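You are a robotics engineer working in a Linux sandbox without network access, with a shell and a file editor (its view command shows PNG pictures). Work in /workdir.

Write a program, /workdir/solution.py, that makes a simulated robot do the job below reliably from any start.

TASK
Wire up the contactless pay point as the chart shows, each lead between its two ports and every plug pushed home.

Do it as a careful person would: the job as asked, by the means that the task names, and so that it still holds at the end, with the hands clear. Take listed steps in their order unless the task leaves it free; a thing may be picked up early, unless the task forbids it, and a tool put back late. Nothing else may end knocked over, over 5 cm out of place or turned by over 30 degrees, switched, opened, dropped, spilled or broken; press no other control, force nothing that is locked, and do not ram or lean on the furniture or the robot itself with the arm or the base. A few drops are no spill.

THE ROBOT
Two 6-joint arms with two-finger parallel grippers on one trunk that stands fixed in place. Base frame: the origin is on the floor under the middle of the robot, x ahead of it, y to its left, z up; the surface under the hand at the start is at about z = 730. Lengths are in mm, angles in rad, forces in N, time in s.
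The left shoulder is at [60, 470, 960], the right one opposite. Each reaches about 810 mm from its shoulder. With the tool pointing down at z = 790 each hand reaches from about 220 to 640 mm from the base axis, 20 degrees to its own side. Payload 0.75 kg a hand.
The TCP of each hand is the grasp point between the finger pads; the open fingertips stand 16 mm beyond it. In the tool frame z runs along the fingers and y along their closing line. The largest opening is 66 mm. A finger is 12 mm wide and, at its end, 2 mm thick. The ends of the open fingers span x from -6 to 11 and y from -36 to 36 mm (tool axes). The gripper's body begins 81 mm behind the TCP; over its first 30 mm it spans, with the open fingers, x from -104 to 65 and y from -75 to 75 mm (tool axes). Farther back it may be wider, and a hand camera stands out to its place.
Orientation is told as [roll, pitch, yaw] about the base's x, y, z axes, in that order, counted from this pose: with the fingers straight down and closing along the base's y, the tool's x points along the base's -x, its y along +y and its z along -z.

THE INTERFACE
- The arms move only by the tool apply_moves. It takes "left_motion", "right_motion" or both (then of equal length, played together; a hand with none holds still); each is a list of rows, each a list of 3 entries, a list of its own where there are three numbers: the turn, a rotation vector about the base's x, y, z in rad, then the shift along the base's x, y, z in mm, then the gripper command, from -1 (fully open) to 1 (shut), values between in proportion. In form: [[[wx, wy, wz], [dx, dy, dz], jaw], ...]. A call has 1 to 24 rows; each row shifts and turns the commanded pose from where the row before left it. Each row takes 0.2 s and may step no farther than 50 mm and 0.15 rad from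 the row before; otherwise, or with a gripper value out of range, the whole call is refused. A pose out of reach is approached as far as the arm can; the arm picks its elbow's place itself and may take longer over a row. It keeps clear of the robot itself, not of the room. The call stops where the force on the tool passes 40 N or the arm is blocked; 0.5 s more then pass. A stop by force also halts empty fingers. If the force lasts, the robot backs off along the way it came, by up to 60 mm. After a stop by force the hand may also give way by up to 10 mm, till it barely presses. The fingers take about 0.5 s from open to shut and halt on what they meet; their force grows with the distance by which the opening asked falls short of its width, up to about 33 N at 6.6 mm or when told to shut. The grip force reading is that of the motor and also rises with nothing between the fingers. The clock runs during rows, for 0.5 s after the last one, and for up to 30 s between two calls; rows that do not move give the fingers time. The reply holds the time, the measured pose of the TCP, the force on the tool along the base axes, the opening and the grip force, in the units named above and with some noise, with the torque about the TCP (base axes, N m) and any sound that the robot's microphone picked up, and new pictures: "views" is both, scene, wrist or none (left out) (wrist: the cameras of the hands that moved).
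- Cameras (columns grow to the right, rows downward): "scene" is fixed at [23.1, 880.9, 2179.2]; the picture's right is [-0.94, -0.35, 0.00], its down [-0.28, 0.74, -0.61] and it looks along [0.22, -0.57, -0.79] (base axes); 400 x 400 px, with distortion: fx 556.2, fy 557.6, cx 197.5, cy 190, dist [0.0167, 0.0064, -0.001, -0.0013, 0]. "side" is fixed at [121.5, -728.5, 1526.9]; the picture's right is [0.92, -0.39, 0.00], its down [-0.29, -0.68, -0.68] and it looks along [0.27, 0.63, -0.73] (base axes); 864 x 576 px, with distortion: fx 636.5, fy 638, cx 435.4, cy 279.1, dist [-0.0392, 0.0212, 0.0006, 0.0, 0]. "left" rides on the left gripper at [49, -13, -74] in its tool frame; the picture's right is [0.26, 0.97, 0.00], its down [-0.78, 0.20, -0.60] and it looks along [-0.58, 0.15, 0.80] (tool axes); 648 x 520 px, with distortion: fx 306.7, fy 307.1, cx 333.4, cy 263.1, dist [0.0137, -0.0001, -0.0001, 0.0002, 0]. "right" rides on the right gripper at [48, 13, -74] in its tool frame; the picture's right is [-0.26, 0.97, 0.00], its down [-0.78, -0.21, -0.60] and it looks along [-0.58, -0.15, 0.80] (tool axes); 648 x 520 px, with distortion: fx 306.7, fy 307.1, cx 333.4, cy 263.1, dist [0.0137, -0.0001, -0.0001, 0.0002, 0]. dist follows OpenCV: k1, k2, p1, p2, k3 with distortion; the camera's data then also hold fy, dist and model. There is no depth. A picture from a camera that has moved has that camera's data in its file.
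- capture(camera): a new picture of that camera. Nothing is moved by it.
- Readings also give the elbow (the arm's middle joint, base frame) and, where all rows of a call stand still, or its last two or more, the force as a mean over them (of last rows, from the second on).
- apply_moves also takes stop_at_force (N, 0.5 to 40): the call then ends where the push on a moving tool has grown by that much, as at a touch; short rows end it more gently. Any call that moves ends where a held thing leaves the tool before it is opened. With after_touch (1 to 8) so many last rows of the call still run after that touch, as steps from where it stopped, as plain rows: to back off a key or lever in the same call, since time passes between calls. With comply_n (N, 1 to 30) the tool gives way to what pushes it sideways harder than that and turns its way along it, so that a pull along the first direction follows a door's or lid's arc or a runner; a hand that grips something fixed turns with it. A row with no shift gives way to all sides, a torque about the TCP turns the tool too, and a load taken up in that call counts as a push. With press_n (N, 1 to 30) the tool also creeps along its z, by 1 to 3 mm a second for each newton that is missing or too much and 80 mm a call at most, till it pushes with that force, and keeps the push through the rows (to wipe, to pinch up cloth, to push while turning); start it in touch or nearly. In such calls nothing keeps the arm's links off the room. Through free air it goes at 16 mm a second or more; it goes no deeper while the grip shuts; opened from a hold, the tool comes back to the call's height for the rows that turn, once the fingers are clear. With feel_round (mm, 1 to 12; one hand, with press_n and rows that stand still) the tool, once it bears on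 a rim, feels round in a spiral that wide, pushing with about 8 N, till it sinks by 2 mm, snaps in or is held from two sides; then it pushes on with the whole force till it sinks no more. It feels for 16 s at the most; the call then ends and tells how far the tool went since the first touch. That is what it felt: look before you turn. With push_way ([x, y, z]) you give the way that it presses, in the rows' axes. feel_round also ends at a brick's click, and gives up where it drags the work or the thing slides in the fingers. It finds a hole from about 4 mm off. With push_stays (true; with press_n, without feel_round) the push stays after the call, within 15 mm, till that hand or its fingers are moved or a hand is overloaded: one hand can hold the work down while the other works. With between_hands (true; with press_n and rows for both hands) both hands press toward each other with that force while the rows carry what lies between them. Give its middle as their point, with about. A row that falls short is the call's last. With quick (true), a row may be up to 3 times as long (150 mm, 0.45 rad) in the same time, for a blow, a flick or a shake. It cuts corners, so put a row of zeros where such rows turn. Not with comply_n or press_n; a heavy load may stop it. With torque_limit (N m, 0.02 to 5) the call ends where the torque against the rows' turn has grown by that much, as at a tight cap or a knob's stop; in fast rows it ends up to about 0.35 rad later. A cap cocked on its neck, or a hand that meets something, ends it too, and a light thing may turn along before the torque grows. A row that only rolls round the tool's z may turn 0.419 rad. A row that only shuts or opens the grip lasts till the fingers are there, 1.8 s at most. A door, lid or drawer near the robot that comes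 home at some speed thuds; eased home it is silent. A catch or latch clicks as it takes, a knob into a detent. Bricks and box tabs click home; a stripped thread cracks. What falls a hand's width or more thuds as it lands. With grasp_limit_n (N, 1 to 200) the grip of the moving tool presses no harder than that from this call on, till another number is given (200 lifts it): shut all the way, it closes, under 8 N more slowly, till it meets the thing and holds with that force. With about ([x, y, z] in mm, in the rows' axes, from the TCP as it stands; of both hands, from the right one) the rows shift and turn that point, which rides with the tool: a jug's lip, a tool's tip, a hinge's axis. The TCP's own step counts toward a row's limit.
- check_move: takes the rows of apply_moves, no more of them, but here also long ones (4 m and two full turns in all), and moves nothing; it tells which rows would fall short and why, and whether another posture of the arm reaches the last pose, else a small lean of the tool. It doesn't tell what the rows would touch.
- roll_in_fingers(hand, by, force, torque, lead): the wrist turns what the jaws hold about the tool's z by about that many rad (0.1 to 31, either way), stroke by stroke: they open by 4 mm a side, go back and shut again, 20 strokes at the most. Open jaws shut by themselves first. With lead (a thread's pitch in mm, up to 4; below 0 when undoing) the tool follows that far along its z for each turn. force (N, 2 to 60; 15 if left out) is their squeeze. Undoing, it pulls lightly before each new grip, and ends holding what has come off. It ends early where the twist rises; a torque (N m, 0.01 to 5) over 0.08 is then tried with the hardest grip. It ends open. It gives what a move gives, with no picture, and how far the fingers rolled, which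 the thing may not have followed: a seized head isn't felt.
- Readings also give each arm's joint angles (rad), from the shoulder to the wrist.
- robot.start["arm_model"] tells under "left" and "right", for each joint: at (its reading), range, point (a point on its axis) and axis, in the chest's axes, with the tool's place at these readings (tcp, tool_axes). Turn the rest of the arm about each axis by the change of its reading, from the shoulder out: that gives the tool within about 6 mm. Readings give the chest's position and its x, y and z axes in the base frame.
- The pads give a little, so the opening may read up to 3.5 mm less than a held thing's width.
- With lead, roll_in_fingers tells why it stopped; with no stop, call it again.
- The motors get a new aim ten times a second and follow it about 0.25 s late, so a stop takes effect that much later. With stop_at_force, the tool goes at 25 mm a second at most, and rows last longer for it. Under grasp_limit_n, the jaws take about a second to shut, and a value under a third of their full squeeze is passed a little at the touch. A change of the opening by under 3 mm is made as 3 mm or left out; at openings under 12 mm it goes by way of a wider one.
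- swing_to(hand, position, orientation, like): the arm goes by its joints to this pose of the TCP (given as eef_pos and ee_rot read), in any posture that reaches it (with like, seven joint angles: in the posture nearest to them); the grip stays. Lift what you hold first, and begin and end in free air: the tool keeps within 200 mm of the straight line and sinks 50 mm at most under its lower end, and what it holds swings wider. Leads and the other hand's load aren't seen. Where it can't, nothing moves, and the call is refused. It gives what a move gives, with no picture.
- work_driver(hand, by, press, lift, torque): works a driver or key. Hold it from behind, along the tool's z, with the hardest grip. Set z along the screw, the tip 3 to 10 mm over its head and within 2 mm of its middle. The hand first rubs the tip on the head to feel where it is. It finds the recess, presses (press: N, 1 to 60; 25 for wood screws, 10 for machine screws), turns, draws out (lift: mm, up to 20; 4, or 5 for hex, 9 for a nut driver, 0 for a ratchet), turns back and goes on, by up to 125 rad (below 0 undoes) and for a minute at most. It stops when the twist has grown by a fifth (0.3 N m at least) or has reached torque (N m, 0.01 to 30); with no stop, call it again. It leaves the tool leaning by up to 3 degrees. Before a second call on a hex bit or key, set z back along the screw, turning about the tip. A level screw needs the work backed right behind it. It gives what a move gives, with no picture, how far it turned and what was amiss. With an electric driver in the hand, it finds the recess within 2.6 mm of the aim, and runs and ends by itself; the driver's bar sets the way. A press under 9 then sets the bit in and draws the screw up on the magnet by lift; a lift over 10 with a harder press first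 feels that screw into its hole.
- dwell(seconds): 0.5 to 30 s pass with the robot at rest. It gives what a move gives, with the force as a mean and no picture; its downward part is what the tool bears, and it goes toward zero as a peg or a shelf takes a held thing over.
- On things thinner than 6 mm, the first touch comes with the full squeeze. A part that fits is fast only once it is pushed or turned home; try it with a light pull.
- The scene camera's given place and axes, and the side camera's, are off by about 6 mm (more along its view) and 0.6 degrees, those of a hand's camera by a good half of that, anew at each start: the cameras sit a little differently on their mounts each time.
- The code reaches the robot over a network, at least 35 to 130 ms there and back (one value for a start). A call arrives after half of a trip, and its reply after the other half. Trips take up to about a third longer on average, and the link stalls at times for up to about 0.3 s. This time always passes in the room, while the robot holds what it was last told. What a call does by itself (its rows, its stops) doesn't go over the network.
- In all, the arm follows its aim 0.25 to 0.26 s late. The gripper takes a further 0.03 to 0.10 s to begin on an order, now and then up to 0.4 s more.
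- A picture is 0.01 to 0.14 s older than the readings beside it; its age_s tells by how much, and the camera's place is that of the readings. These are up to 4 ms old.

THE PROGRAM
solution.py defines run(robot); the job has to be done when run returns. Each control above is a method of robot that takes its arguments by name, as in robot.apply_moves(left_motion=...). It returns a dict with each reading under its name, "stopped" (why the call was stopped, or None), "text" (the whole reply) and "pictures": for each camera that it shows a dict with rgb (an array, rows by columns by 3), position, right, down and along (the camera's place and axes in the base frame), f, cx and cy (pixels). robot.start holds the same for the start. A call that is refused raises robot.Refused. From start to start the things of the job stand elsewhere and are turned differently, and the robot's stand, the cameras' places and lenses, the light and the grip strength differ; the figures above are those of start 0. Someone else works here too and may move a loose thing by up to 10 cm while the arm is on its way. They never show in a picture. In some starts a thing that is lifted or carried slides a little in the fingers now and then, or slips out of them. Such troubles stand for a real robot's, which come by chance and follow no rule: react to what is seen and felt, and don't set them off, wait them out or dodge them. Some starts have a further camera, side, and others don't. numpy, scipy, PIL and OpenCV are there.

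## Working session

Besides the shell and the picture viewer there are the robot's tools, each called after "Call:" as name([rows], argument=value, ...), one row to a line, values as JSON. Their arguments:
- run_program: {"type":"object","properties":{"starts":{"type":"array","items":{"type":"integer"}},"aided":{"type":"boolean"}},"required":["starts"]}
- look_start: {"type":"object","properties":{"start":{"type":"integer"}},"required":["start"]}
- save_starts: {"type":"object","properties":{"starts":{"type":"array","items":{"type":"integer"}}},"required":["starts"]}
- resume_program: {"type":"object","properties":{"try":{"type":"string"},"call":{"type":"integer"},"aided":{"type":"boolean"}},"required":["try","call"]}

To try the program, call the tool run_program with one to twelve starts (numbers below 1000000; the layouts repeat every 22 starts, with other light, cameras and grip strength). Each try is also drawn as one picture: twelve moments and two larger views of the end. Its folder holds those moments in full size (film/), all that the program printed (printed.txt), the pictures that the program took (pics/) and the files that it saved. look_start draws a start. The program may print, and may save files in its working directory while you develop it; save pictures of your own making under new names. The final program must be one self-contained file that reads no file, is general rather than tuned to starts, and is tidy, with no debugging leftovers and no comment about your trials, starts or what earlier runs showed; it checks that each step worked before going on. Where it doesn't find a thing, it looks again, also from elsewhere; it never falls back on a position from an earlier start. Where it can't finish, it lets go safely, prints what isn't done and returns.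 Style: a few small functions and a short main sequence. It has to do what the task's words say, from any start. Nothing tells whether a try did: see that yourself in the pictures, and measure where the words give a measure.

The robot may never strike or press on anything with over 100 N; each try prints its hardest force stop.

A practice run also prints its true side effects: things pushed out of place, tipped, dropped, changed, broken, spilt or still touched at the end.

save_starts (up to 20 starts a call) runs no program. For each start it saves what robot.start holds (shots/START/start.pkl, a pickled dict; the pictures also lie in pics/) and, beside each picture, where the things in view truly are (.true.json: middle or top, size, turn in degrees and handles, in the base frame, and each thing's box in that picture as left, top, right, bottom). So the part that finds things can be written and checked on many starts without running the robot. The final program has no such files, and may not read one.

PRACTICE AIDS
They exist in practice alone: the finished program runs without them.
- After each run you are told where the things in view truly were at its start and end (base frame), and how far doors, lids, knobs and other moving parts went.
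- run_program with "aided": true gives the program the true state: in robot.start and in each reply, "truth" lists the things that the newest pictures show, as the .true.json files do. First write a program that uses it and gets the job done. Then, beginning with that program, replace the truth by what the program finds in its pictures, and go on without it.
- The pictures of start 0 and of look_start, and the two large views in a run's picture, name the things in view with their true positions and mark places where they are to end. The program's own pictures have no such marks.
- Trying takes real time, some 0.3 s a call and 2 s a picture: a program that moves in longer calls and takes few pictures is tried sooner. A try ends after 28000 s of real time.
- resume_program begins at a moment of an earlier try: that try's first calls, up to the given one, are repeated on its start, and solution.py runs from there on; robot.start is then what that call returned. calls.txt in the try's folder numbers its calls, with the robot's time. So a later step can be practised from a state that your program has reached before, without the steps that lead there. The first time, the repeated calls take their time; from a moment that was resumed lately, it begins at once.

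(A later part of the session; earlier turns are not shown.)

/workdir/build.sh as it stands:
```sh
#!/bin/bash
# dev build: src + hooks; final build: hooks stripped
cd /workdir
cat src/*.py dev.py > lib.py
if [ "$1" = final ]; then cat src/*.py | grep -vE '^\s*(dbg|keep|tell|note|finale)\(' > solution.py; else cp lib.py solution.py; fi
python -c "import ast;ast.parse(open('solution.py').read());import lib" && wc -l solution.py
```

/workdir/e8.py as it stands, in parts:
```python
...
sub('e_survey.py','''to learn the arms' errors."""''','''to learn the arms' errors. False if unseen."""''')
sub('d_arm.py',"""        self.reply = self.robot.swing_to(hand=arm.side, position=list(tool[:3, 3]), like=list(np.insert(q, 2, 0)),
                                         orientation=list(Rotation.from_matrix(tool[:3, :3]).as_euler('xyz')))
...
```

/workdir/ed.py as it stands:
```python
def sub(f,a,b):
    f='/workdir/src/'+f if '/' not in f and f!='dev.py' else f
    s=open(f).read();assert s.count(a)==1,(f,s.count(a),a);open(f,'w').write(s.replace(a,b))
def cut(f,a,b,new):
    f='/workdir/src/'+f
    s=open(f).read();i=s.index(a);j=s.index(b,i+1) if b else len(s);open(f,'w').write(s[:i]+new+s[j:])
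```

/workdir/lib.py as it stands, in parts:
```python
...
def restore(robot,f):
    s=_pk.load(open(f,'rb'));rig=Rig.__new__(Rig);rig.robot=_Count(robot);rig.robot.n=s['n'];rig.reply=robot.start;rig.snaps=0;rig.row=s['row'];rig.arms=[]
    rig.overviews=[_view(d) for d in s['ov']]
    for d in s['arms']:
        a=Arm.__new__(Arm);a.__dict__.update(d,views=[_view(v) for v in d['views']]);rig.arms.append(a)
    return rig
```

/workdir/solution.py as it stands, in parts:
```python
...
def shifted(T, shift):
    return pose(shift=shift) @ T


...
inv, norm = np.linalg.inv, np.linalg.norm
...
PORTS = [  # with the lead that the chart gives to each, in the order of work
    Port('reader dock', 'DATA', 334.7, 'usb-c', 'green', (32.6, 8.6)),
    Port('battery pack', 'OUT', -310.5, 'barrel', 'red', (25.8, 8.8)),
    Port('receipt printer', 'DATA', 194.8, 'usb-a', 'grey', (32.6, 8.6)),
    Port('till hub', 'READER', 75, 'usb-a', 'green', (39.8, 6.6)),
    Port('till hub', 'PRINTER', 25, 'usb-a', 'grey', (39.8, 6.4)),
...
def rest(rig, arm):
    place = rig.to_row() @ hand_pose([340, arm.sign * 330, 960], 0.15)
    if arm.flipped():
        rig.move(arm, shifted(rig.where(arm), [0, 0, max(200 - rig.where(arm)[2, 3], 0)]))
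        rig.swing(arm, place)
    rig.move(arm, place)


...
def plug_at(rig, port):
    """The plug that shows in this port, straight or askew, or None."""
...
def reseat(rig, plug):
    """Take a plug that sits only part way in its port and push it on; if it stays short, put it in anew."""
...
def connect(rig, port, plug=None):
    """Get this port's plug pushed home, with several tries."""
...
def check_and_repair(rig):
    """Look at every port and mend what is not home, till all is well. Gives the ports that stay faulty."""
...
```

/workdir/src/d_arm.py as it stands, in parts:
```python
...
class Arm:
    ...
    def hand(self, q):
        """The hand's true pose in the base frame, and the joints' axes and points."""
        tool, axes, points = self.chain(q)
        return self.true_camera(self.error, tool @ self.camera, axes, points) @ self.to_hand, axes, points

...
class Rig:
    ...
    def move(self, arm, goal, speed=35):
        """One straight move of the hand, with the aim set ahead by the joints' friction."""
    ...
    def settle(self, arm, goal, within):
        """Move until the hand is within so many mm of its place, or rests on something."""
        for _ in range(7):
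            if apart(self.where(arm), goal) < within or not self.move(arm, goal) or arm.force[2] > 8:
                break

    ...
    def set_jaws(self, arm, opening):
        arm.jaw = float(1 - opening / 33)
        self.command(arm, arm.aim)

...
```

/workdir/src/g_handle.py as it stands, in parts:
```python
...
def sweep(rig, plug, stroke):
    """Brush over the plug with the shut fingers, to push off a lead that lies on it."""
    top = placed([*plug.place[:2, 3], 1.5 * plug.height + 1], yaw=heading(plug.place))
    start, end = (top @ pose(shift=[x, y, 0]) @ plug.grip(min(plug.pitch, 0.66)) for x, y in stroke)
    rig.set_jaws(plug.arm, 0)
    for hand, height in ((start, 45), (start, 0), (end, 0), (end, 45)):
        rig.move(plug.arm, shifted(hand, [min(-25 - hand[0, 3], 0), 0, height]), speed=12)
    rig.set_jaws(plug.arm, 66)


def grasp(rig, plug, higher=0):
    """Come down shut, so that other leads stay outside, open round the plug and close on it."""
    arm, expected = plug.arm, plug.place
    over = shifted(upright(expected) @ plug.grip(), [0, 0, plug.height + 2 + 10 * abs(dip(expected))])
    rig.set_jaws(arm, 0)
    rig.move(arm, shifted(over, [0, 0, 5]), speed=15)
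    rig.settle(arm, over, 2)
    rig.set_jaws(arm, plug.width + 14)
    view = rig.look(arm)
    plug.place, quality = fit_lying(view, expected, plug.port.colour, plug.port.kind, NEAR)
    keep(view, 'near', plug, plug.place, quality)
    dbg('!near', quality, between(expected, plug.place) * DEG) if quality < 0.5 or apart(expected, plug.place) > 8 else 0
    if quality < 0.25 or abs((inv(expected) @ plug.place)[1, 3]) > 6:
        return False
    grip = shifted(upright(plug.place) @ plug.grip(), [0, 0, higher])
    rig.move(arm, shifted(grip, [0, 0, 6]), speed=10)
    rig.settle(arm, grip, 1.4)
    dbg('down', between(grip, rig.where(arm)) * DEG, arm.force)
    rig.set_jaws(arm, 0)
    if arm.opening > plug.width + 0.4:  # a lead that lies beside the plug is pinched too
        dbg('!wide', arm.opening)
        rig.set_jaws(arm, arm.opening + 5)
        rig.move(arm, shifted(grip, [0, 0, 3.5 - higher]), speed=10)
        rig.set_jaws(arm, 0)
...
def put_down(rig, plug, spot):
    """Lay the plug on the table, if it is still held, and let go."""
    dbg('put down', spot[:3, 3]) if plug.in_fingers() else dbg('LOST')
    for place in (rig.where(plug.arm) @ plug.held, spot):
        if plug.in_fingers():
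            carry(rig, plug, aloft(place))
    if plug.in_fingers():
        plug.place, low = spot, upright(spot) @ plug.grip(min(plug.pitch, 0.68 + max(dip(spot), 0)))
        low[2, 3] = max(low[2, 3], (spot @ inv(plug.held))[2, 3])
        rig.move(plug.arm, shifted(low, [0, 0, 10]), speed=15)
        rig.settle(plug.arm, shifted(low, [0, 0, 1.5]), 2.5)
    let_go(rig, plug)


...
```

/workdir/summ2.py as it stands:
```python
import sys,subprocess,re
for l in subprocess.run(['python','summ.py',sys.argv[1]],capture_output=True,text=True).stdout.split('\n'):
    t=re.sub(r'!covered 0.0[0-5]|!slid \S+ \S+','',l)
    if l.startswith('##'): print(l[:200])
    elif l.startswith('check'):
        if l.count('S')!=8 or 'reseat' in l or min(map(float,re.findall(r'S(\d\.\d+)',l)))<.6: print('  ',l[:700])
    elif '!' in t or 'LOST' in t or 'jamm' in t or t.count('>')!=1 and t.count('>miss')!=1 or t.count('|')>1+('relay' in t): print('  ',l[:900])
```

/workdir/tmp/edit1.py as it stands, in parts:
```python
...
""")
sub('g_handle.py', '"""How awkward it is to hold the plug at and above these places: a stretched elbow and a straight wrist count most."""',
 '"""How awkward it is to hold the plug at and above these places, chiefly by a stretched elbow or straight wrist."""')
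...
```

View /workdir/tmp/m1.png

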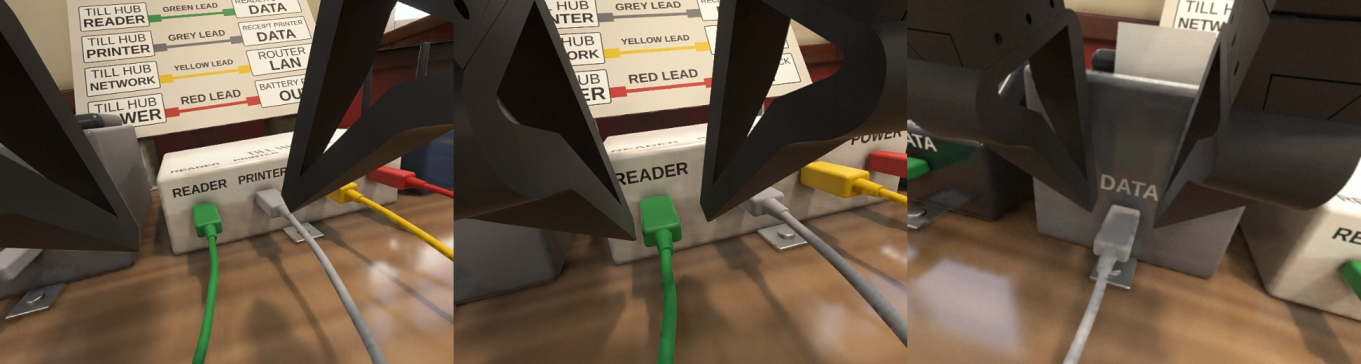

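```bash
cd /workdir; cat > tmp/edit2.py <<'EOF'
import sys; sys.path.insert(0,'/workdir')
from ed import sub
sub('d_arm.py', '''        """Move until the hand is within so many mm of its place, or rests on something."""''',
 '''        """Move gently until the hand is within so many mm of its place, or rests on something."""''')
sub('d_arm.py', "or not self.move(arm, goal) or arm.force[2] > 8:", "or not self.move(arm, goal, speed=4) or arm.force[2] > 8:")
sub('g_handle.py', '''    """Come down shut, so that other leads stay outside, open round the plug and close on it."""''',
 '''    """Close on the plug. To one on the table the fingers come down shut, so that other leads stay outside."""''')
sub('g_handle.py', '''    rig.set_jaws(arm, 0)
    rig.move(arm, shifted(over, [0, 0, 5]), speed=15)
''', '''    rig.set_jaws(arm, 0 if expected[2, 3] < 20 else plug.width + 14)
    rig.move(arm, shifted(over, [0, 0, 5]), speed=8)
''')
sub('g_handle.py', "rig.move(arm, shifted(grip, [0, 0, 6]), speed=10)", "rig.move(arm, shifted(grip, [0, 0, 6]), speed=6)")
sub('g_handle.py', "rig.move(plug.arm, shifted(low, [0, 0, 10]), speed=15)", "rig.move(plug.arm, shifted(low, [0, 0, 10]), speed=8)")
sub('g_handle.py', "[min(-25 - hand[0, 3], 0), 0, height]), speed=12)", "[min(-25 - hand[0, 3], 0), 0, height]), speed=8)")
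EOF
python tmp/edit2.py && ./build.sh final && diff bak/final_027.py solution.py; awk 'length>120' solution.py; ./build.sh; ls runs/031_start311/state7_*; S=$(ls $PWD/runs/031_start311/state7_*); cat >> solution.py <<EOF

def run(robot):
    rig = restore(robot, '$S')
    connect(rig, PORTS[7])
    for port in PORTS:
        reseat(rig, plug_at(rig, port))
    print(check_and_repair(rig))
    for arm in rig.arms:
        rest(rig, arm)
EOF
```

```text
1209 solution.py
475c475
<         """Move until the hand is within so many mm of its place, or rests on something."""
---
>         """Move gently until the hand is within so many mm of its place, or rests on something."""
477c477
<             if apart(self.where(arm), goal) < within or not self.move(arm, goal) or arm.force[2] > 8:
---
>             if apart(self.where(arm), goal) < within or not self.move(arm, goal, speed=4) or arm.force[2] > 8:
873c873
<         rig.move(plug.arm, shifted(hand, [min(-25 - hand[0, 3], 0), 0, height]), speed=12)
---
>         rig.move(plug.arm, shifted(hand, [min(-25 - hand[0, 3], 0), 0, height]), speed=8)
878c878
<     """Come down shut, so that other leads stay outside, open round the plug and close on it."""
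---
>     """Close on the plug. To one on the table the fingers come down shut, so that other leads stay outside."""
881,882c881,882
<     rig.set_jaws(arm, 0)
<     rig.move(arm, shifted(over, [0, 0, 5]), speed=15)
---
>     rig.set_jaws(arm, 0 if expected[2, 3] < 20 else plug.width + 14)
>     rig.move(arm, shifted(over, [0, 0, 5]), speed=8)
890c890
<     rig.move(arm, shifted(grip, [0, 0, 6]), speed=10)
---
>     rig.move(arm, shifted(grip, [0, 0, 6]), speed=6)
944c944
<         rig.move(plug.arm, shifted(low, [0, 0, 10]), speed=15)
---
>         rig.move(plug.arm, shifted(low, [0, 0, 10]), speed=8)
1297 solution.py
runs/031_start311/state7_345.pkl
```

Call:
resume_program(try="031_start311", call=345)

```text
start 311: the program ran to its end; ended at 828 s after 270 calls; force stops 4, the hardest at 40 N; side effects: none; picture: runs/034_start311/film.png
truly, at the start (base frame, mm): green lead middle [365.0, 186.0, 732.0]; green plug middle [462.0, 271.0, 734.0], turned -75.0 degrees; green plug middle [492.0, 159.0, 735.0], turned -75.0 degrees; grey lead middle [325.0, 25.0, 732.0]; grey plug middle [455.0, 44.0, 735.0], turned -108.0 degrees; grey plug middle [418.0, -66.0, 735.0], turned -108.0 degrees; yellow lead middle [318.0, -204.0, 733.0]; yellow plug middle [442.0, -158.0, 736.0], turned -96.0 degrees; yellow plug middle [430.0, -273.0, 736.0], turned -96.0 degrees; red lead middle [289.0, -384.0, 733.0]; red plug middle [405.0, -325.0, 736.0], turned -89.0 degrees; red plug middle [406.0, -441.0, 736.0], turned -89.0 degrees; column middle [405.0, -585.0, 743.0], turned -90.0 degrees
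truly, at the end (base frame, mm): green lead middle [423.0, 101.0, 750.0]; green plug middle [523.0, 230.0, 766.0], turned -90.0 degrees; green plug middle [524.0, -30.0, 766.0], turned -90.0 degrees; grey lead middle [413.0, 11.0, 747.0]; grey plug middle [524.0, 90.0, 766.0], turned -90.0 degrees; grey plug middle [524.0, -80.0, 766.0], turned -90.0 degrees; yellow lead middle [412.0, -211.0, 746.0]; yellow plug middle [526.0, -130.0, 766.0], turned -90.0 degrees; yellow plug middle [526.0, -290.0, 766.0], turned -90.0 degrees; red lead middle [419.0, -298.0, 748.0]; red plug middle [525.0, -180.0, 766.0], turned -90.0 degrees; red plug middle [525.0, -415.0, 766.0], turned -90.0 degrees; column middle [405.0, -585.0, 743.0], turned -90.0 degrees; bell foot middle [490.0, -625.0, 738.0], turned -90.0 degrees; sea disc middle [400.0, -665.0, 736.0], turned -90.0 degrees
[]
```

```bash
cd /workdir; ./build.sh; D=$(ls -dt runs/* | head -1); cat $D/printed.txt; grep "^down\|^grip\|OUTCOME\|stopped\|^!" $D/dev.txt | grep -v relax | cut -c1-190
```

```text
1297 solution.py
[]
down [-0.4 -0.0 -0.0 0.1 0.0 -0.1] [-4.5 -2.4 4.4]
grip red barrel 0.92 -0.36 0.19 10.90 11.80
OUTCOME red till hub (0, 0) home 10.10
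down [0.0 -0.1 0.2 0.7 0.6 -0.7] [6.9 -4.3 -4.4]
grip green usb-c 1.00 -0.35 0.57 12.80 14
OUTCOME green reader dock nosnap 7.42
down [0.0 0.0 -0.1 0.6 -0.5 0.2] [-2.2 -0.2 3.0]
grip red barrel 0.94 -0.12 0.43 10.90 11.80
    F28 [11.5 0.2 -0.6] [0.3 -0.1 -0.6] [-37.5 -2.3 5.0] 0  stopped in row 3 (right hand): the force on the tool passed its limit 
OUTCOME red battery pack nosnap 11.49
down [0.4 0.1 -0.0 0.5 0.9 -0.6] [-1.5 1.3 -2.7]
grip grey usb-a 0.99 -0.41 0.37 16.00 17
OUTCOME grey receipt printer nosnap 9.90
down [-0.2 -0.0 0.3 -0.3 0.2 -0.9] [-2.7 -3.3 2.4]
grip green usb-a 1.00 0.63 1.27 16.00 17
    F32 [11.6 -0.4 -0.3] [0.3 -0.4 -0.4] [-34.0 -17.9 4.6] 0  stopped in row 3 (right hand): the force on the tool passed its limit 
OUTCOME green till hub nosnap 11.57
down [0.1 0.2 0.1 0.2 0.1 -1.1] [6.8 7.4 -3.8]
grip grey usb-a 0.88 -0.15 1.01 16.00 17
    F32 [8.9 0.1 0.9] [0.5 -0.3 -0.1] [-33.4 -12.1 -0.1] 0  stopped in row 3 (right hand): the force on the tool passed its limit 
OUTCOME grey till hub nosnap 8.93
down [-0.3 -0.0 -0.2 -0.1 -0.5 -0.6] [-7.0 -3.0 2.1]
grip yellow rj45 0.97 0.16 0.69 13.80 15
    F32 [14.0 -0.1 1.3] [0.4 -0.1 -0.7] [-4.4 -1.6 3.2] 0  stopped in row 2 (right hand): the force on the tool passed its limit 
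OUTCOME yellow router nosnap 14.05
down [0.1 -0.1 0.3 0.2 0.8 0.9] [8.2 7.0 -5.1]
grip yellow rj45 0.96 0.65 -0.92 13.80 15
OUTCOME yellow till hub nosnap 14.13
down [0.1 -0.0 0.2 -0.8 0.6 0.0] [8.9 6.2 -4.6]
grip red barrel 0.91 1.12 0.11 10.90 11.80
OUTCOME red till hub nosnap 11.26
```

Call:
run_program(starts=[400,403,408,409,410,411,412,414,416,399,418])

```text
start 400: the program ran to its end; ended at 1192 s after 847 calls; force stops 0; side effects: none; picture: runs/035_start400/film.png
truly, at the start (base frame, mm): green lead middle [266.0, 55.0, 732.0]; green plug middle [351.0, 153.0, 734.0], turned -68.0 degrees; green plug middle [395.0, 46.0, 735.0], turned -68.0 degrees; grey lead middle [306.0, 8.0, 734.0]; grey plug middle [405.0, 93.0, 735.0], turned -76.0 degrees; grey plug middle [433.0, -19.0, 735.0], turned -75.0 degrees; yellow lead middle [299.0, -138.0, 733.0]; yellow plug middle [430.0, -119.0, 736.0], turned -108.0 degrees; yellow plug middle [394.0, -230.0, 736.0], turned -108.0 degrees; red lead middle [277.0, -265.0, 734.0]; red plug middle [370.0, -178.0, 736.0], turned -76.0 degrees; red plug middle [411.0, -301.0, 736.0], turned -83.0 degrees
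truly, at the end (base frame, mm): green lead middle [428.0, 110.0, 746.0]; green plug middle [523.0, 230.0, 766.0], turned -88.0 degrees; green plug middle [524.0, -30.0, 766.0], turned -89.0 degrees; grey lead middle [444.0, 12.0, 754.0]; grey plug middle [524.0, 90.0, 766.0], turned -91.0 degrees; grey plug middle [524.0, -80.0, 766.0], turned -89.0 degrees; yellow lead middle [412.0, -211.0, 746.0]; yellow plug middle [527.0, -130.0, 766.0], turned -90.0 degrees; yellow plug middle [527.0, -290.0, 766.0], turned -90.0 degrees; red lead middle [419.0, -298.0, 748.0]; red plug middle [525.0, -180.0, 766.0], turned -90.0 degrees; red plug middle [525.0, -415.0, 766.0], turned -90.0 degrees; column middle [405.0, -585.0, 743.0], turned -90.0 degrees; bell foot middle [490.0, -625.0, 738.0], turned -90.0 degrees; sea disc middle [400.0, -665.0, 736.0], turned -90.0 degrees

start 403: the program ran to its end; ended at 732 s after 514 calls; force stops 3, the hardest at 40 N; side effects: none; picture: runs/035_start403/film.png
truly, at the start (base frame, mm): green lead middle [299.0, 365.0, 732.0]; green plug middle [416.0, 420.0, 734.0], turned -92.0 degrees; green plug middle [414.0, 304.0, 735.0], turned -92.0 degrees; grey lead middle [295.0, -19.0, 732.0]; grey plug middle [375.0, 87.0, 735.0], turned -62.0 degrees; grey plug middle [424.0, -18.0, 735.0], turned -67.0 degrees; yellow lead middle [294.0, -33.0, 734.0]; yellow plug middle [403.0, 40.0, 736.0], turned -81.0 degrees; yellow plug middle [421.0, -75.0, 736.0], turned -83.0 degrees; red lead middle [304.0, -317.0, 733.0]; red plug middle [371.0, -205.0, 736.0], turned -57.0 degrees; red plug middle [434.0, -303.0, 736.0], turned -57.0 degrees
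truly, at the end (base frame, mm): green lead middle [374.0, 250.0, 748.0]; green plug middle [473.0, 380.0, 766.0], turned -90.0 degrees; green plug middle [474.0, 120.0, 766.0], turned -90.0 degrees; grey lead middle [366.0, 144.0, 741.0]; grey plug middle [474.0, 240.0, 766.0], turned -90.0 degrees; grey plug middle [474.0, 70.0, 765.0], turned -90.0 degrees; yellow lead middle [362.0, -62.0, 746.0]; yellow plug middle [476.0, 20.0, 766.0], turned -90.0 degrees; yellow plug middle [476.0, -140.0, 766.0], turned -90.0 degrees; red lead middle [369.0, -148.0, 749.0]; red plug middle [475.0, -30.0, 766.0], turned -90.0 degrees; red plug middle [475.0, -265.0, 766.0], turned -90.0 degrees; column middle [355.0, -435.0, 743.0], turned -90.0 degrees; bell foot middle [440.0, -475.0, 738.0], turned -90.0 degrees; sea disc middle [350.0, -515.0, 736.0], turned -90.0 degrees; boat hull middle [260.0, -572.0, 743.0], turned -90.0 degrees

start 408: the program ran to its end; ended at 704 s after 512 calls; force stops 1, the hardest at 40 N; side effects: none; picture: runs/035_start408/film.png
truly, at the start (base frame, mm): green lead middle [363.0, 155.0, 732.0]; green plug middle [492.0, 139.0, 734.0], turned -124.0 degrees; green plug middle [429.0, 42.0, 735.0], turned -124.0 degrees; grey lead middle [348.0, -144.0, 734.0]; grey plug middle [444.0, -57.0, 735.0], turned -75.0 degrees; grey plug middle [476.0, -169.0, 735.0], turned -79.0 degrees; yellow lead middle [354.0, -158.0, 733.0]; yellow plug middle [474.0, -103.0, 736.0], turned -92.0 degrees; yellow plug middle [471.0, -219.0, 736.0], turned -92.0 degrees; red lead middle [349.0, -435.0, 733.0]; red plug middle [459.0, -366.0, 736.0], turned -84.0 degrees; red plug middle [471.0, -482.0, 736.0], turned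 -84.0 degrees; column middle [405.0, -585.0, 743.0], turned -90.0 degrees
truly, at the end (base frame, mm): green lead middle [424.0, 100.0, 747.0]; green plug middle [523.0, 229.0, 766.0], turned -88.0 degrees; green plug middle [524.0, -30.0, 767.0], turned -89.0 degrees; grey lead middle [412.0, 6.0, 747.0]; grey plug middle [524.0, 90.0, 766.0], turned -90.0 degrees; grey plug middle [524.0, -80.0, 766.0], turned -90.0 degrees; yellow lead middle [411.0, -213.0, 746.0]; yellow plug middle [526.0, -130.0, 766.0], turned -89.0 degrees; yellow plug middle [526.0, -290.0, 766.0], turned -90.0 degrees; red lead middle [419.0, -299.0, 748.0]; red plug middle [525.0, -180.0, 766.0], turned -89.0 degrees; red plug middle [525.0, -415.0, 766.0], turned -90.0 degrees; column middle [405.0, -585.0, 743.0], turned -90.0 degrees; bell foot middle [490.0, -625.0, 738.0], turned -90.0 degrees; sea disc middle [400.0, -665.0, 736.0], turned -90.0 degrees

start 409: the program ran to its end; ended at 602 s after 425 calls; force stops 2, the hardest at 40 N; side effects: none; picture: runs/035_start409/film.png
truly, at the start (base frame, mm): green lead middle [274.0, 339.0, 732.0]; green plug middle [378.0, 416.0, 734.0], turned -80.0 degrees; green plug middle [399.0, 302.0, 735.0], turned -80.0 degrees; grey lead middle [355.0, 134.0, 732.0]; grey plug middle [427.0, 241.0, 735.0], turned -59.0 degrees; grey plug middle [486.0, 144.0, 735.0], turned -64.0 degrees; yellow lead middle [364.0, -14.0, 733.0]; yellow plug middle [470.0, 71.0, 736.0], turned -71.0 degrees; yellow plug middle [487.0, -38.0, 736.0], turned -80.0 degrees; red lead middle [350.0, -183.0, 733.0]; red plug middle [456.0, -108.0, 736.0], turned -81.0 degrees; red plug middle [474.0, -223.0, 736.0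], turned -81.0 degrees
truly, at the end (base frame, mm): green lead middle [423.0, 249.0, 750.0]; green plug middle [523.0, 380.0, 766.0], turned -89.0 degrees; green plug middle [524.0, 120.0, 766.0], turned -91.0 degrees; grey lead middle [415.0, 163.0, 743.0]; grey plug middle [524.0, 240.0, 766.0], turned -90.0 degrees; grey plug middle [524.0, 70.0, 765.0], turned -90.0 degrees; yellow lead middle [411.0, -59.0, 747.0]; yellow plug middle [526.0, 20.0, 766.0], turned -89.0 degrees; yellow plug middle [526.0, -140.0, 766.0], turned -90.0 degrees; red lead middle [420.0, -148.0, 746.0]; red plug middle [525.0, -30.0, 766.0], turned -90.0 degrees; red plug middle [525.0, -265.0, 766.0], turned -90.0 degrees; column middle [405.0, -435.0, 743.0], turned -90.0 degrees; sea disc middle [400.0, -515.0, 736.0], turned -90.0 degrees; bell foot middle [490.0, -475.0, 738.0], turned -90.0 degrees; boat hull middle [310.0, -572.0, 743.0], turned -90.0 degrees

start 410: the program ran to its end; ended at 799 s after 550 calls; force stops 2, the hardest at 40 N; side effects: none; picture: runs/035_start410/film.png
truly, at the start (base frame, mm): green lead middle [309.0, 115.0, 733.0]; green plug middle [378.0, 224.0, 734.0], turned -59.0 degrees; green plug middle [439.0, 126.0, 735.0], turned -60.0 degrees; grey lead middle [295.0, 53.0, 734.0]; grey plug middle [425.0, 55.0, 736.0], turned -114.0 degrees; grey plug middle [376.0, -50.0, 736.0], turned -117.0 degrees; yellow lead middle [340.0, -86.0, 733.0]; yellow plug middle [468.0, -55.0, 736.0], turned -104.0 degrees; yellow plug middle [443.0, -169.0, 736.0], turned -103.0 degrees; red lead middle [304.0, -335.0, 733.0]; red plug middle [433.0, -318.0, 736.0], turned -109.0 degrees; red plug middle [395.0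, -428.0, 736.0], turned -109.0 degrees; column middle [405.0, -585.0, 743.0], turned -90.0 degrees
truly, at the end (base frame, mm): green lead middle [432.0, 85.0, 748.0]; green plug middle [523.0, 230.0, 766.0], turned -89.0 degrees; green plug middle [524.0, -30.0, 766.0], turned -89.0 degrees; grey lead middle [443.0, -31.0, 747.0]; grey plug middle [524.0, 90.0, 766.0], turned -90.0 degrees; grey plug middle [524.0, -80.0, 765.0], turned -90.0 degrees; yellow lead middle [414.0, -199.0, 745.0]; yellow plug middle [526.0, -130.0, 766.0], turned -90.0 degrees; yellow plug middle [526.0, -290.0, 766.0], turned -91.0 degrees; red lead middle [419.0, -298.0, 747.0]; red plug middle [525.0, -180.0, 766.0], turned -89.0 degrees; red plug middle [525.0, -415.0, 766.0], turned -90.0 degrees; column middle [405.0, -585.0, 743.0], turned -90.0 degrees; bell foot middle [490.0, -625.0, 738.0], turned -90.0 degrees; sea disc middle [400.0, -665.0, 736.0], turned -90.0 degrees

start 411: the program ran to its end; ended at 572 s after 401 calls; force stops 0; side effects: none; picture: runs/035_start411/film.png
truly, at the start (base frame, mm): green lead middle [330.0, 417.0, 732.0]; green plug middle [459.0, 406.0, 734.0], turned -121.0 degrees; green plug middle [399.0, 306.0, 735.0], turned -121.0 degrees; grey lead middle [355.0, 149.0, 732.0]; grey plug middle [440.0, 248.0, 735.0], turned -67.0 degrees; grey plug middle [485.0, 141.0, 735.0], turned -67.0 degrees; yellow lead middle [337.0, 7.0, 733.0]; yellow plug middle [459.0, 59.0, 736.0], turned -93.0 degrees; yellow plug middle [452.0, -57.0, 736.0], turned -93.0 degrees; red lead middle [252.0, -232.0, 732.0]; red plug middle [331.0, -128.0, 736.0], turned -64.0 degrees; red plug middle [383.0, -232.0,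 736.0], turned -64.0 degrees
truly, at the end (base frame, mm): green lead middle [424.0, 250.0, 750.0]; green plug middle [523.0, 380.0, 766.0], turned -90.0 degrees; green plug middle [524.0, 120.0, 766.0], turned -90.0 degrees; grey lead middle [412.0, 157.0, 746.0]; grey plug middle [524.0, 240.0, 766.0], turned -90.0 degrees; grey plug middle [524.0, 70.0, 766.0], turned -90.0 degrees; yellow lead middle [412.0, -62.0, 746.0]; yellow plug middle [526.0, 20.0, 766.0], turned -90.0 degrees; yellow plug middle [527.0, -140.0, 766.0], turned -90.0 degrees; red lead middle [419.0, -148.0, 749.0]; red plug middle [525.0, -30.0, 766.0], turned -90.0 degrees; red plug middle [525.0, -265.0, 766.0], turned -90.0 degrees; column middle [405.0, -435.0, 743.0], turned -90.0 degrees; sea disc middle [400.0, -515.0, 736.0], turned -90.0 degrees; bell foot middle [490.0, -475.0, 738.0], turned -90.0 degrees; boat hull middle [310.0, -572.0, 743.0], turned -90.0 degrees

start 412: the program ran to its end; ended at 539 s after 393 calls; force stops 2, the hardest at 40 N; side effects: none; picture: runs/035_start412/film.png
truly, at the start (base frame, mm): green lead middle [264.0, 363.0, 732.0]; green plug middle [381.0, 417.0, 734.0], turned -92.0 degrees; green plug middle [379.0, 301.0, 735.0], turned -92.0 degrees; grey lead middle [330.0, -3.0, 732.0]; grey plug middle [417.0, 88.0, 735.0], turned -71.0 degrees; grey plug middle [463.0, -17.0, 735.0], turned -74.0 degrees; yellow lead middle [350.0, -21.0, 734.0]; yellow plug middle [472.0, 29.0, 736.0], turned -92.0 degrees; yellow plug middle [465.0, -86.0, 736.0], turned -95.0 degrees; red lead middle [317.0, -150.0, 734.0]; red plug middle [442.0, -147.0, 736.0], turned -116.0 degrees; red plug middle [403.0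, -256.0, 736.0], turned -120.0 degrees; column middle [405.0, -435.0, 743.0], turned -90.0 degrees
truly, at the end (base frame, mm): green lead middle [424.0, 249.0, 747.0]; green plug middle [523.0, 380.0, 766.0], turned -89.0 degrees; green plug middle [524.0, 120.0, 766.0], turned -90.0 degrees; grey lead middle [424.0, 123.0, 746.0]; grey plug middle [524.0, 240.0, 766.0], turned -89.0 degrees; grey plug middle [524.0, 70.0, 766.0], turned -88.0 degrees; yellow lead middle [414.0, -46.0, 746.0]; yellow plug middle [526.0, 20.0, 766.0], turned -90.0 degrees; yellow plug middle [527.0, -140.0, 766.0], turned -90.0 degrees; red lead middle [420.0, -148.0, 747.0]; red plug middle [525.0, -30.0, 766.0], turned -90.0 degrees; red plug middle [525.0, -265.0, 766.0], turned -90.0 degrees; column middle [405.0, -435.0, 743.0], turned -90.0 degrees; sea disc middle [400.0, -515.0, 736.0], turned -90.0 degrees; bell foot middle [490.0, -475.0, 738.0], turned -90.0 degrees; boat hull middle [310.0, -572.0, 743.0], turned -90.0 degrees

start 414: the program ran to its end; ended at 502 s after 377 calls; force stops 0; side effects: none; picture: runs/035_start414/film.png
truly, at the start (base frame, mm): green lead middle [289.0, 376.0, 732.0]; green plug middle [419.0, 381.0, 734.0], turned -114.0 degrees; green plug middle [372.0, 275.0, 735.0], turned -114.0 degrees; grey lead middle [282.0, 163.0, 732.0]; grey plug middle [412.0, 171.0, 735.0], turned -113.0 degrees; grey plug middle [367.0, 64.0, 735.0], turned -113.0 degrees; yellow lead middle [282.0, -92.0, 733.0]; yellow plug middle [381.0, -4.0, 736.0], turned -75.0 degrees; yellow plug middle [412.0, -116.0, 736.0], turned -75.0 degrees; red lead middle [287.0, -274.0, 733.0]; red plug middle [379.0, -181.0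, 736.0], turned -71.0 degrees; red plug middle [417.0, -291.0, 736.0], turned -71.0 degrees; column middle [355.0, -485.0, 743.0], turned -90.0 degrees
truly, at the end (base frame, mm): green lead middle [373.0, 200.0, 749.0]; green plug middle [473.0, 330.0, 766.0], turned -90.0 degrees; green plug middle [474.0, 70.0, 765.0], turned -90.0 degrees; grey lead middle [362.0, 107.0, 747.0]; grey plug middle [474.0, 190.0, 766.0], turned -90.0 degrees; grey plug middle [474.0, 20.0, 766.0], turned -90.0 degrees; yellow lead middle [361.0, -109.0, 746.0]; yellow plug middle [476.0, -30.0, 766.0], turned -90.0 degrees; yellow plug middle [476.0, -190.0, 766.0], turned -90.0 degrees; red lead middle [370.0, -198.0, 747.0]; red plug middle [475.0, -80.0, 766.0], turned -90.0 degrees; red plug middle [475.0, -315.0, 766.0], turned -90.0 degrees; column middle [355.0, -485.0, 743.0], turned -90.0 degrees; bell foot middle [440.0, -525.0, 738.0], turned -90.0 degrees; sea disc middle [350.0, -565.0, 736.0], turned -90.0 degrees; boat hull middle [260.0, -622.0, 743.0], turned -90.0 degrees

start 416: the program ran to its end; ended at 675 s after 496 calls; force stops 4, the hardest at 40 N; side effects: none; picture: runs/035_start416/film.png
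truly, at the start (base frame, mm): green lead middle [326.0, 210.0, 732.0]; green plug middle [428.0, 290.0, 734.0], turned -79.0 degrees; green plug middle [452.0, 176.0, 735.0], turned -79.0 degrees; grey lead middle [312.0, 73.0, 732.0]; grey plug middle [443.0, 73.0, 735.0], turned -116.0 degrees; grey plug middle [391.0, -31.0, 735.0], turned -116.0 degrees; yellow lead middle [312.0, -102.0, 733.0]; yellow plug middle [444.0, -104.0, 736.0], turned -117.0 degrees; yellow plug middle [392.0, -207.0, 736.0], turned -117.0 degrees; red lead middle [307.0, -366.0, 733.0]; red plug middle [426.0, -312.0, 736.0], turned -92.0 degrees; red plug middle [421.0, -428.0, 736.0], turned -92.0 degrees; column middle [405.0, -585.0, 743.0], turned -90.0 degrees
truly, at the end (base frame, mm): green lead middle [423.0, 101.0, 749.0]; green plug middle [523.0, 230.0, 766.0], turned -89.0 degrees; green plug middle [524.0, -30.0, 766.0], turned -90.0 degrees; grey lead middle [412.0, 6.0, 746.0]; grey plug middle [524.0, 90.0, 766.0], turned -90.0 degrees; grey plug middle [524.0, -80.0, 766.0], turned -90.0 degrees; yellow lead middle [412.0, -213.0, 746.0]; yellow plug middle [526.0, -130.0, 766.0], turned -90.0 degrees; yellow plug middle [526.0, -290.0, 766.0], turned -90.0 degrees; red lead middle [419.0, -297.0, 749.0]; red plug middle [525.0, -180.0, 766.0], turned -90.0 degrees; red plug middle [525.0, -415.0, 766.0], turned -90.0 degrees; column middle [405.0, -585.0, 743.0], turned -90.0 degrees; bell foot middle [490.0, -625.0, 738.0], turned -90.0 degrees; sea disc middle [400.0, -665.0, 736.0], turned -90.0 degrees

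start 399: the program ran to its end; ended at 630 s after 465 calls; force stops 0; side effects: none; picture: runs/035_start399/film.png
truly, at the start (base frame, mm): green lead middle [365.0, 186.0, 732.0]; green plug middle [462.0, 271.0, 734.0], turned -75.0 degrees; green plug middle [492.0, 159.0, 735.0], turned -75.0 degrees; grey lead middle [325.0, 25.0, 732.0]; grey plug middle [455.0, 44.0, 735.0], turned -108.0 degrees; grey plug middle [418.0, -66.0, 735.0], turned -108.0 degrees; yellow lead middle [318.0, -204.0, 733.0]; yellow plug middle [442.0, -158.0, 736.0], turned -96.0 degrees; yellow plug middle [430.0, -273.0, 736.0], turned -96.0 degrees; red lead middle [289.0, -384.0, 733.0]; red plug middle [405.0, -325.0, 736.0], turned -89.0 degrees; red plug middle [406.0, -441.0, 736.0], turned -89.0 degrees; column middle [405.0, -585.0, 743.0], turned -90.0 degrees; bell foot middle [490.0, -625.0, 738.0], turned -90.0 degrees; sea disc middle [400.0, -665.0, 736.0], turned -90.0 degrees
truly, at the end (base frame, mm): green lead middle [423.0, 102.0, 750.0]; green plug middle [523.0, 230.0, 766.0], turned -89.0 degrees; green plug middle [524.0, -30.0, 766.0], turned -90.0 degrees; grey lead middle [412.0, 11.0, 746.0]; grey plug middle [524.0, 90.0, 765.0], turned -90.0 degrees; grey plug middle [524.0, -80.0, 766.0], turned -90.0 degrees; yellow lead middle [412.0, -211.0, 746.0]; yellow plug middle [526.0, -130.0, 766.0], turned -90.0 degrees; yellow plug middle [526.0, -290.0, 766.0], turned -90.0 degrees; red lead middle [419.0, -297.0, 748.0]; red plug middle [525.0, -180.0, 765.0], turned -90.0 degrees; red plug middle [525.0, -415.0, 766.0], turned -90.0 degrees; column middle [405.0, -585.0, 743.0], turned -90.0 degrees; bell foot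 middle [490.0, -625.0, 738.0], turned -90.0 degrees; sea disc middle [400.0, -665.0, 736.0], turned -90.0 degrees

start 418: the program ran to its end; ended at 530 s after 403 calls; force stops 0; side effects: none; picture: runs/035_start418/film.png
truly, at the start (base frame, mm): green lead middle [362.0, 215.0, 732.0]; green plug middle [491.0, 208.0, 734.0], turned -120.0 degrees; green plug middle [435.0, 106.0, 735.0], turned -120.0 degrees; grey lead middle [316.0, 12.0, 732.0]; grey plug middle [445.0, 28.0, 735.0], turned -109.0 degrees; grey plug middle [408.0, -81.0, 735.0], turned -109.0 degrees; yellow lead middle [324.0, -211.0, 733.0]; yellow plug middle [428.0, -131.0, 736.0], turned -79.0 degrees; yellow plug middle [451.0, -245.0, 736.0], turned -79.0 degrees; red lead middle [317.0, -386.0, 733.0]; red plug middle [444.0, -354.0, 736.0], turned -102.0 degrees; red plug middle [419.0, -468.0, 736.0], turned -102.0 degrees
truly, at the end (base frame, mm): green lead middle [423.0, 102.0, 749.0]; green plug middle [523.0, 230.0, 766.0], turned -89.0 degrees; green plug middle [524.0, -30.0, 766.0], turned -91.0 degrees; grey lead middle [413.0, 11.0, 746.0]; grey plug middle [524.0, 90.0, 765.0], turned -90.0 degrees; grey plug middle [524.0, -80.0, 766.0], turned -89.0 degrees; yellow lead middle [412.0, -212.0, 746.0]; yellow plug middle [526.0, -130.0, 766.0], turned -90.0 degrees; yellow plug middle [526.0, -290.0, 766.0], turned -90.0 degrees; red lead middle [419.0, -298.0, 748.0]; red plug middle [525.0, -180.0, 766.0], turned -90.0 degrees; red plug middle [525.0, -415.0, 766.0], turned -90.0 degrees; column middle [405.0, -585.0, 743.0], turned -90.0 degrees; bell foot middle [490.0, -625.0, 738.0], turned -90.0 degrees; sea disc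 middle [400.0, -665.0, 736.0], turned -90.0 degrees
```

```bash
cd /workdir; ./build.sh final; cp solution.py bak/final_035.py; R=$(ls -dt runs/* | head -1 | sed 's/.*\/\([0-9]*\)_.*/\1/'); python summ2.py $R | cut -c1-420; cat runs/${R}_*/printed.txt; for d in runs/${R}_*; do echo -n "$(grep -c 'heard: snap' $d/dev.txt) "; done; echo; python - <<EOF
import glob,re,numpy as np
for r in ('02[89]','$R'):
    v=[list(map(float,(m[1]+' '+m[2]).split())) for f in glob.glob(f'runs/{r}_*/dev.txt') for m in re.finditer(r'^down \[(.*?)\] \[(.*?)\]',open(f).read(),re.M)]
    v=np.array(v);print(r,len(v),'residual p50/p95',np.round(np.percentile(np.linalg.norm(v[:,3:6],axis=1),[50,95]),1),'dz',np.round(np.percentile(v[:,5],[5,50,95]),1),'Fz p95',np.percentile(v[:,8],95).round(1))
EOF
```

```text
1209 solution.py
## 035_start399 535.9 -97.5 728.2] END 630.50 69.20 258 
   p2@130 -84,149,-17,l,0.47:017 !near 0.44 [4.4 -2.5 -0.8 2.7 -8.0 3.2] -81,141,-19,l,0.47:019 |q0.76 up-1.9 >home F24[9.4 2.2 -0.5] S1.00/0.3
   p3@178 -47,264,14,l,0.33,relay:026 |q0.99 up-0.3 put down [-170.0 88.0 5.0] -170,88,0,r,0.66:030 -170,89,-51,r,0.47:031 !near 0.81 [0.1 -0.5 1.4 15.9 5.7 1.2] -154,92,-48,r,0.47:033 |q1.00 up-0.9 >miss F12[1.3 1.1 -1.1] >home F19[9.9 -0.8 -0.9] S1.00/0.5
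   p4@267 -120,40,-17,r,0.54:042 |q0.76 up0.3 !slid 0.37 0.58 put down [-90.0 0.0 5.0] -90,0,0,r,0.54:047 -85,-3,-26,r,0.54:048 |q0.86 up1.0 >home F23[9.5 -0.3 -0.2] S0.76/-0.7
## 035_start400  543.0 -101.9 729.3] END 1191.80 140.00 268 
   p1@76 -129,-196,7,r,0.26:008 |q0.94 up0.1 >miss F16[2.7 0.2 0.5] >miss F16[0.1 0.7 -1.0] >miss F16[0.8 0.2 0.3] >miss F12[-0.4 0.3 -2.4] >miss F12[-0.5 2.1 -1.8] >miss F12[-0.5 -1.8 -2.3] >home F28[8.8 0.5 1.6] S0.89/-0.8
   p4@246 -106,86,13,r,0.54:034 !near 0.79 [0.5 1.4 -9.6 4.1 -2.0 0.5] |q0.79 up0.6 >home F27[9.3 0.9 0.1] S0.71/0.5
   p3@288 -144,151,22,r,0.66:041 -133,147,-46,l,0.33,relay:042 |q0.95 up-1.6 LOST S0.00/-3.1 S0.00/-11.0 -130,138,-49,l,0.33,relay:047 |q0.93 up-1.4 LOST S0.00/-2.8 S0.00/-11.0 -127,130,-51,l,0.33,relay:052 |q0.97 up-1.6 LOST S0.00/-2.5 S0.00/-11.1 -118,133,-49,l,0.33,relay:057 |q0.92 up-1.6 put down [-146.0 72.0 5.0] -146,72,0,r,0.66:061 -141,75,-39,r,0.6:062 |q0.93 up-1.1 !slid 0.40 0.59 !slid 0.62 0.86 put down [-
   check S1.00/-0.6 S0.86/-0.7 S0.98/-0.7 S0.00/-2.9 S0.00/-10.8
   p3@653 -100,45,3,r,0.66:115 -100,47,3,r,0.66:116 !near 1.00 [2.3 -0.2 6.3 -1.8 5.8 1.2] !wide 17.90 |q1.00 up-4.8 put down [-82.0 32.0 5.0] -82,32,0,r,0.66:121 -101,45,4,r,0.66:122 !wide 18.20 |q1.00 up-5.4 put down [-82.0 32.0 5.0] -82,32,0,r,0.66:127 -100,43,2,r,0.66:128 !near 1.00 [1.0 -0.3 5.9 -2.5 6.1 1.5] -102,50,8,r,0.66:130 -103,55,11,r,0.66:132 !near 1.00 [3.2 0.3 4.2 -1.6 7.3 1.6] -103,62,15,r,0.66:134 !
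## 035_start403 491.8 47.7 727.8] END 731.90 79.23 257 
   p2@115 -114,42,28,l,0.33:015 !near 0.67 [-6.6 -4.6 -2.5 4.6 -9.6 1.2] -110,33,26,l,0.33:017 |q1.00 up-2.1 >home F23[8.5 -0.1 -0.3] S1.00/-0.4
   p6@287 -88,-5,10,l,0.54:046 !unseen -9,-180,-4,r,0.54:047 !unseen -46,27,22,l,0.6:048 !unseen -47,31,3,l,0.54:049 !near 0.75 [-1.3 1.5 16.3 3.9 -0.2 -0.7] |q0.75 up-4.3 put down [-114.0 56.0 6.5] -114,56,0,l,0.54:054 -110,59,40,l,0.54:055 |q0.90 up0.2 >home F23[14.0 -0.1 -0.5]STOP S1.00/0.7
   check S0.98/-0.1 S0.95/-3.5 reseat |q0.82 up-0.9 >nosn F32[9.3 0.6 1.1] S0.97/-0.4 S1.00/0.3 S0.97/-4.8 reseat |q0.89 up-0.3 >nosn F28[9.4 -0.8 0.6]STOP S0.98/-0.6 S1.00/0.3 S1.00/-0.1
## 035_start408  534.2 -110.4 729.5] END 703.80 71.68 260 
   p3@196 -111,147,-34,l,0.33,relay:029 |q0.96 up-0.4 put down [-154.0 80.0 5.0] -154,80,0,r,0.66:033 -151,83,-46,r,0.47:034 |q1.00 up1.1 >miss F12[0.9 1.1 -1.9] >miss F12[0.5 1.2 -2.1] >home F24[9.1 -1.9 0.8] S1.00/1.4
   check S1.00/-0.4 S0.95/-1.1 S1.00/-1.1 S0.98/1.0 S0.95/-1.3 reseat |q0.97 up-0.2 >nosn F32[10.2 -1.4 0.7] S0.96/-0.1 S0.94/-0.3 S0.98/-0.2
## 035_start409 545.2 46.4 728.2] END 602.30 62.02 255 
   p5@226 -54,-83,8,r,0.47:036 !near 0.88 [2.5 0.6 7.9 1.5 7.2 0.5] -52,-76,17,r,0.47:038 |q0.93 up-2.3 >home F27[14.6 -0.3 -0.9] S1.00/-0.0
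   p6@275 -71,25,20,l,0.66:045 !wide 15.50 |q0.79 up-1.5 !short 15.47 >home F20[15.1 -0.5 -1.6] S1.00/0.9
   p7@319 -83,-153,9,r,0.66:052 !wide 15.80 |q0.90 up-1.3 !slid 0.72 0.84 >home F24[9.2 -0.0 -0.5] S0.94/-0.4
   check S0.98/-0.2 S0.80/0.3 S0.99/-0.4 S1.00/0.6 S0.67/-1.7 reseat |q0.60 up0.9 >nosn F28[8.6 -0.6 -0.6]STOP S1.00/-0.5 S1.00/0.5 S1.00/-0.6
## 035_start410 .0 541.6 -105.5 731.2] END 798.60 90.00 262 
   p3@168 -100,232,31,l,0.33,relay:024 -52,215,0,l,0.33,relay:025 |q0.95 up-2.5 put down [-154.0 112.0 5.0] -154,112,0,r,0.66:029 -131,120,-21,r,0.73:030 !near 0.78 [-0.3 -2.0 6.7 1.9 18.4 3.1] -134,137,-10,r,0.8:032 |q0.89 up-2.4 >home F24[10.3 0.3 -0.0] S0.78/0.8
   p4@250 -164,55,-28,r,0.54:039 -216,9,-83,r,0.54:040 !near 0.35 [0.6 -8.5 0.6 0.7 1.8 1.0] |q0.35 up0.0 !slid 0.38 0.66 >home F19[9.1 -0.1 -0.0] S0.66/-0.4
   p7@371 -107,-214,-20,r,0.33:062 |q0.91 up-0.6 >miss F12[1.5 0.6 -1.3] >miss F12[0.9 -0.2 -0.4] >home F27[8.8 -0.1 0.9] S0.76/-0.2
   check S0.98/-0.7 S0.95/-0.9 S1.00/-1.8 reseat |q0.96 up-0.5 >nosn F32[8.8 0.1 0.5]STOP S0.76/0.8 S0.60/-0.5 S0.90/-0.6 S0.78/-0.8 S0.79/-0.3
   check S0.98/-0.5 S1.00/-1.1 S0.95/-0.0 S0.77/0.4 S0.62/-1.2 reseat |q0.79 up1.0 >nosn F28[8.8 1.0 -0.5]STOP S0.91/-0.4 S0.75/-0.1 S0.78/-0.3
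## 035_start411  545.1 46.7 730.2] END 572.40 58.02 252 
## 035_start412 0 541.2 51.9 731.4] END 538.70 57.04 252 
## 035_start414 496.6 -4.0 729.7] END 502.10 61.01 252 
## 035_start416 536.8 -95.1 727.1] END 674.60 73.58 256 
   p6@310 -96,2,-26,r,0.4:050 -94,-3,20,r,0.4:051 |q0.84 up-0.1 >jamm F32[12.7 0.9 0.9] S0.73/-7.3
   check S0.98/-0.5 S0.81/-0.2 S1.00/-0.8 S1.00/0.2 S0.83/-0.1 S0.95/-0.9 S0.75/-7.2 reseat |q0.88 up0.4 >home F31[14.4 -0.4 -0.3]STOP S0.97/0.1
   check S0.95/-0.5 S0.76/-0.3 S1.00/-1.2 reseat |q0.98 up0.8 >nosn F24[8.3 0.2 0.5]STOP S1.00/0.5 S0.86/-0.6 S0.96/-0.2 S0.98/0.4 S1.00/-0.1
## 035_start418 0 540.4 -111.6 726.9] END 530.20 58.85 254 
   
8 8 8 8 8 8 8 8 8 8 8 
02[89] 204 residual p50/p95 [1.1 2.7] dz [-0.6  0.4  1.5] Fz p95 12.8
035 114 residual p50/p95 [1.1 2.9] dz [-1.   0.2  1.5] Fz p95 14.2
```

```bash
cd /workdir; cmp solution.py bak/final_035.py && echo final in place; python summ.py 035 | sed -n '/start400/,/start403/p' | grep "p3@" | fold -w 220; ls runs/035_start400 | grep hover | tr '\n' ' ' | cut -c1-900
```

```text
final in place
p3@288 -144,151,22,r,0.66:041 -133,147,-46,l,0.33,relay:042 |q0.95 up-1.6 LOST S0.00/-3.1 S0.00/-11.0 -130,138,-49,l,0.33,relay:047 |q0.93 up-1.4 LOST S0.00/-2.8 S0.00/-11.0 -127,130,-51,l,0.33,relay:052 |q0.97 up-1.6 LO
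ST S0.00/-2.5 S0.00/-11.1 -118,133,-49,l,0.33,relay:057 |q0.92 up-1.6 put down [-146.0 72.0 5.0] -146,72,0,r,0.66:061 -141,75,-39,r,0.6:062 |q0.93 up-1.1 !slid 0.40 0.59 !slid 0.62 0.86 put down [-210.0 104.0 5.0] -210,1
04,0,r,0.66:067 -156,40,-20,r,0.66:068 !wide 17.90 |q0.97 up-4.7 OP18.20 -161,43,-20,r,0.66:071 !unseen -159,40,-23,r,0.66:072 -158,39,-21,r,0.66:073 -159,38,-32,r,0.66:074 !near 0.92 [2.1 3.5 -2.8 3.5 12.8 0.6] -155,52,
-23,r,0.66:076 !near 0.97 [3.5 5.5 1.3 0.8 9.8 1.2] -153,59,-22,r,0.66:078 !sweep -152,57,-22,r,0.66:079 -103,55,5,r,0.66:080 -107,62,10,r,0.66:082 !wide 17.90 |q1.00 up-4.0 !slid 0.89 0.91 put down [-82.0 32.0 5.0]
p3@653 -100,45,3,r,0.66:115 -100,47,3,r,0.66:116 !near 1.00 [2.3 -0.2 6.3 -1.8 5.8 1.2] !wide 17.90 |q1.00 up-4.8 put down [-82.0 32.0 5.0] -82,32,0,r,0.66:121 -101,45,4,r,0.66:122 !wide 18.20 |q1.00 up-5.4 put down [-82
.0 32.0 5.0] -82,32,0,r,0.66:127 -100,43,2,r,0.66:128 !near 1.00 [1.0 -0.3 5.9 -2.5 6.1 1.5] -102,50,8,r,0.66:130 -103,55,11,r,0.66:132 !near 1.00 [3.2 0.3 4.2 -1.6 7.3 1.6] -103,62,15,r,0.66:134 !sweep -102,63,15,r,0.66
:135 -49,98,32,r,0.66:136 !near 0.96 [-5.0 1.4 8.2 -5.1 7.5 1.5] -54,106,39,r,0.66:138 !wide 18.20 |q1.00 up-5.1 !slid 0.82 0.91 >home F24[10.1 0.4 -0.3] S0.96/1.0 S0.78/-0.6 S0.97/-0.3 S0.97/0.5 S0.97/0.5
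v001_hover.pkl v008_hover.pkl v027_hover.pkl v034_hover.pkl v041_hover.pkl v042_hover.pkl v047_hover.pkl v052_hover.pkl v057_hover.pkl v061_hover.pkl v062_hover.pkl v067_hover.pkl v068_hover.pkl v071_hover.pkl v072_hover.pkl v073_hover.pkl v074_hover.pkl v076_hover.pkl v078_hover.pkl v079_hover.pkl v080_hover.pkl v082_hover.pkl v087_hover.pkl v094_hover.pkl v095_hover.pkl v102_hover.pkl v103_hover.pkl v115_hover.pkl v116_hover.pkl v121_hover.pkl v122_hover.pkl v127_hover.pkl v128_hover.pkl v130_hover.pkl v132_hover.pkl v134_hover.pkl v135_hover.pkl v136_hover.pkl v138_hover.pkl 
```

```bash
cd /workdir; python vv.py 035_start400 4 0.52 'v041*' 'v042*' 'v044*' 'v047*' 'v057*' 'v062*' 'v115*' 'v122*'
```

```text
(no output)
```

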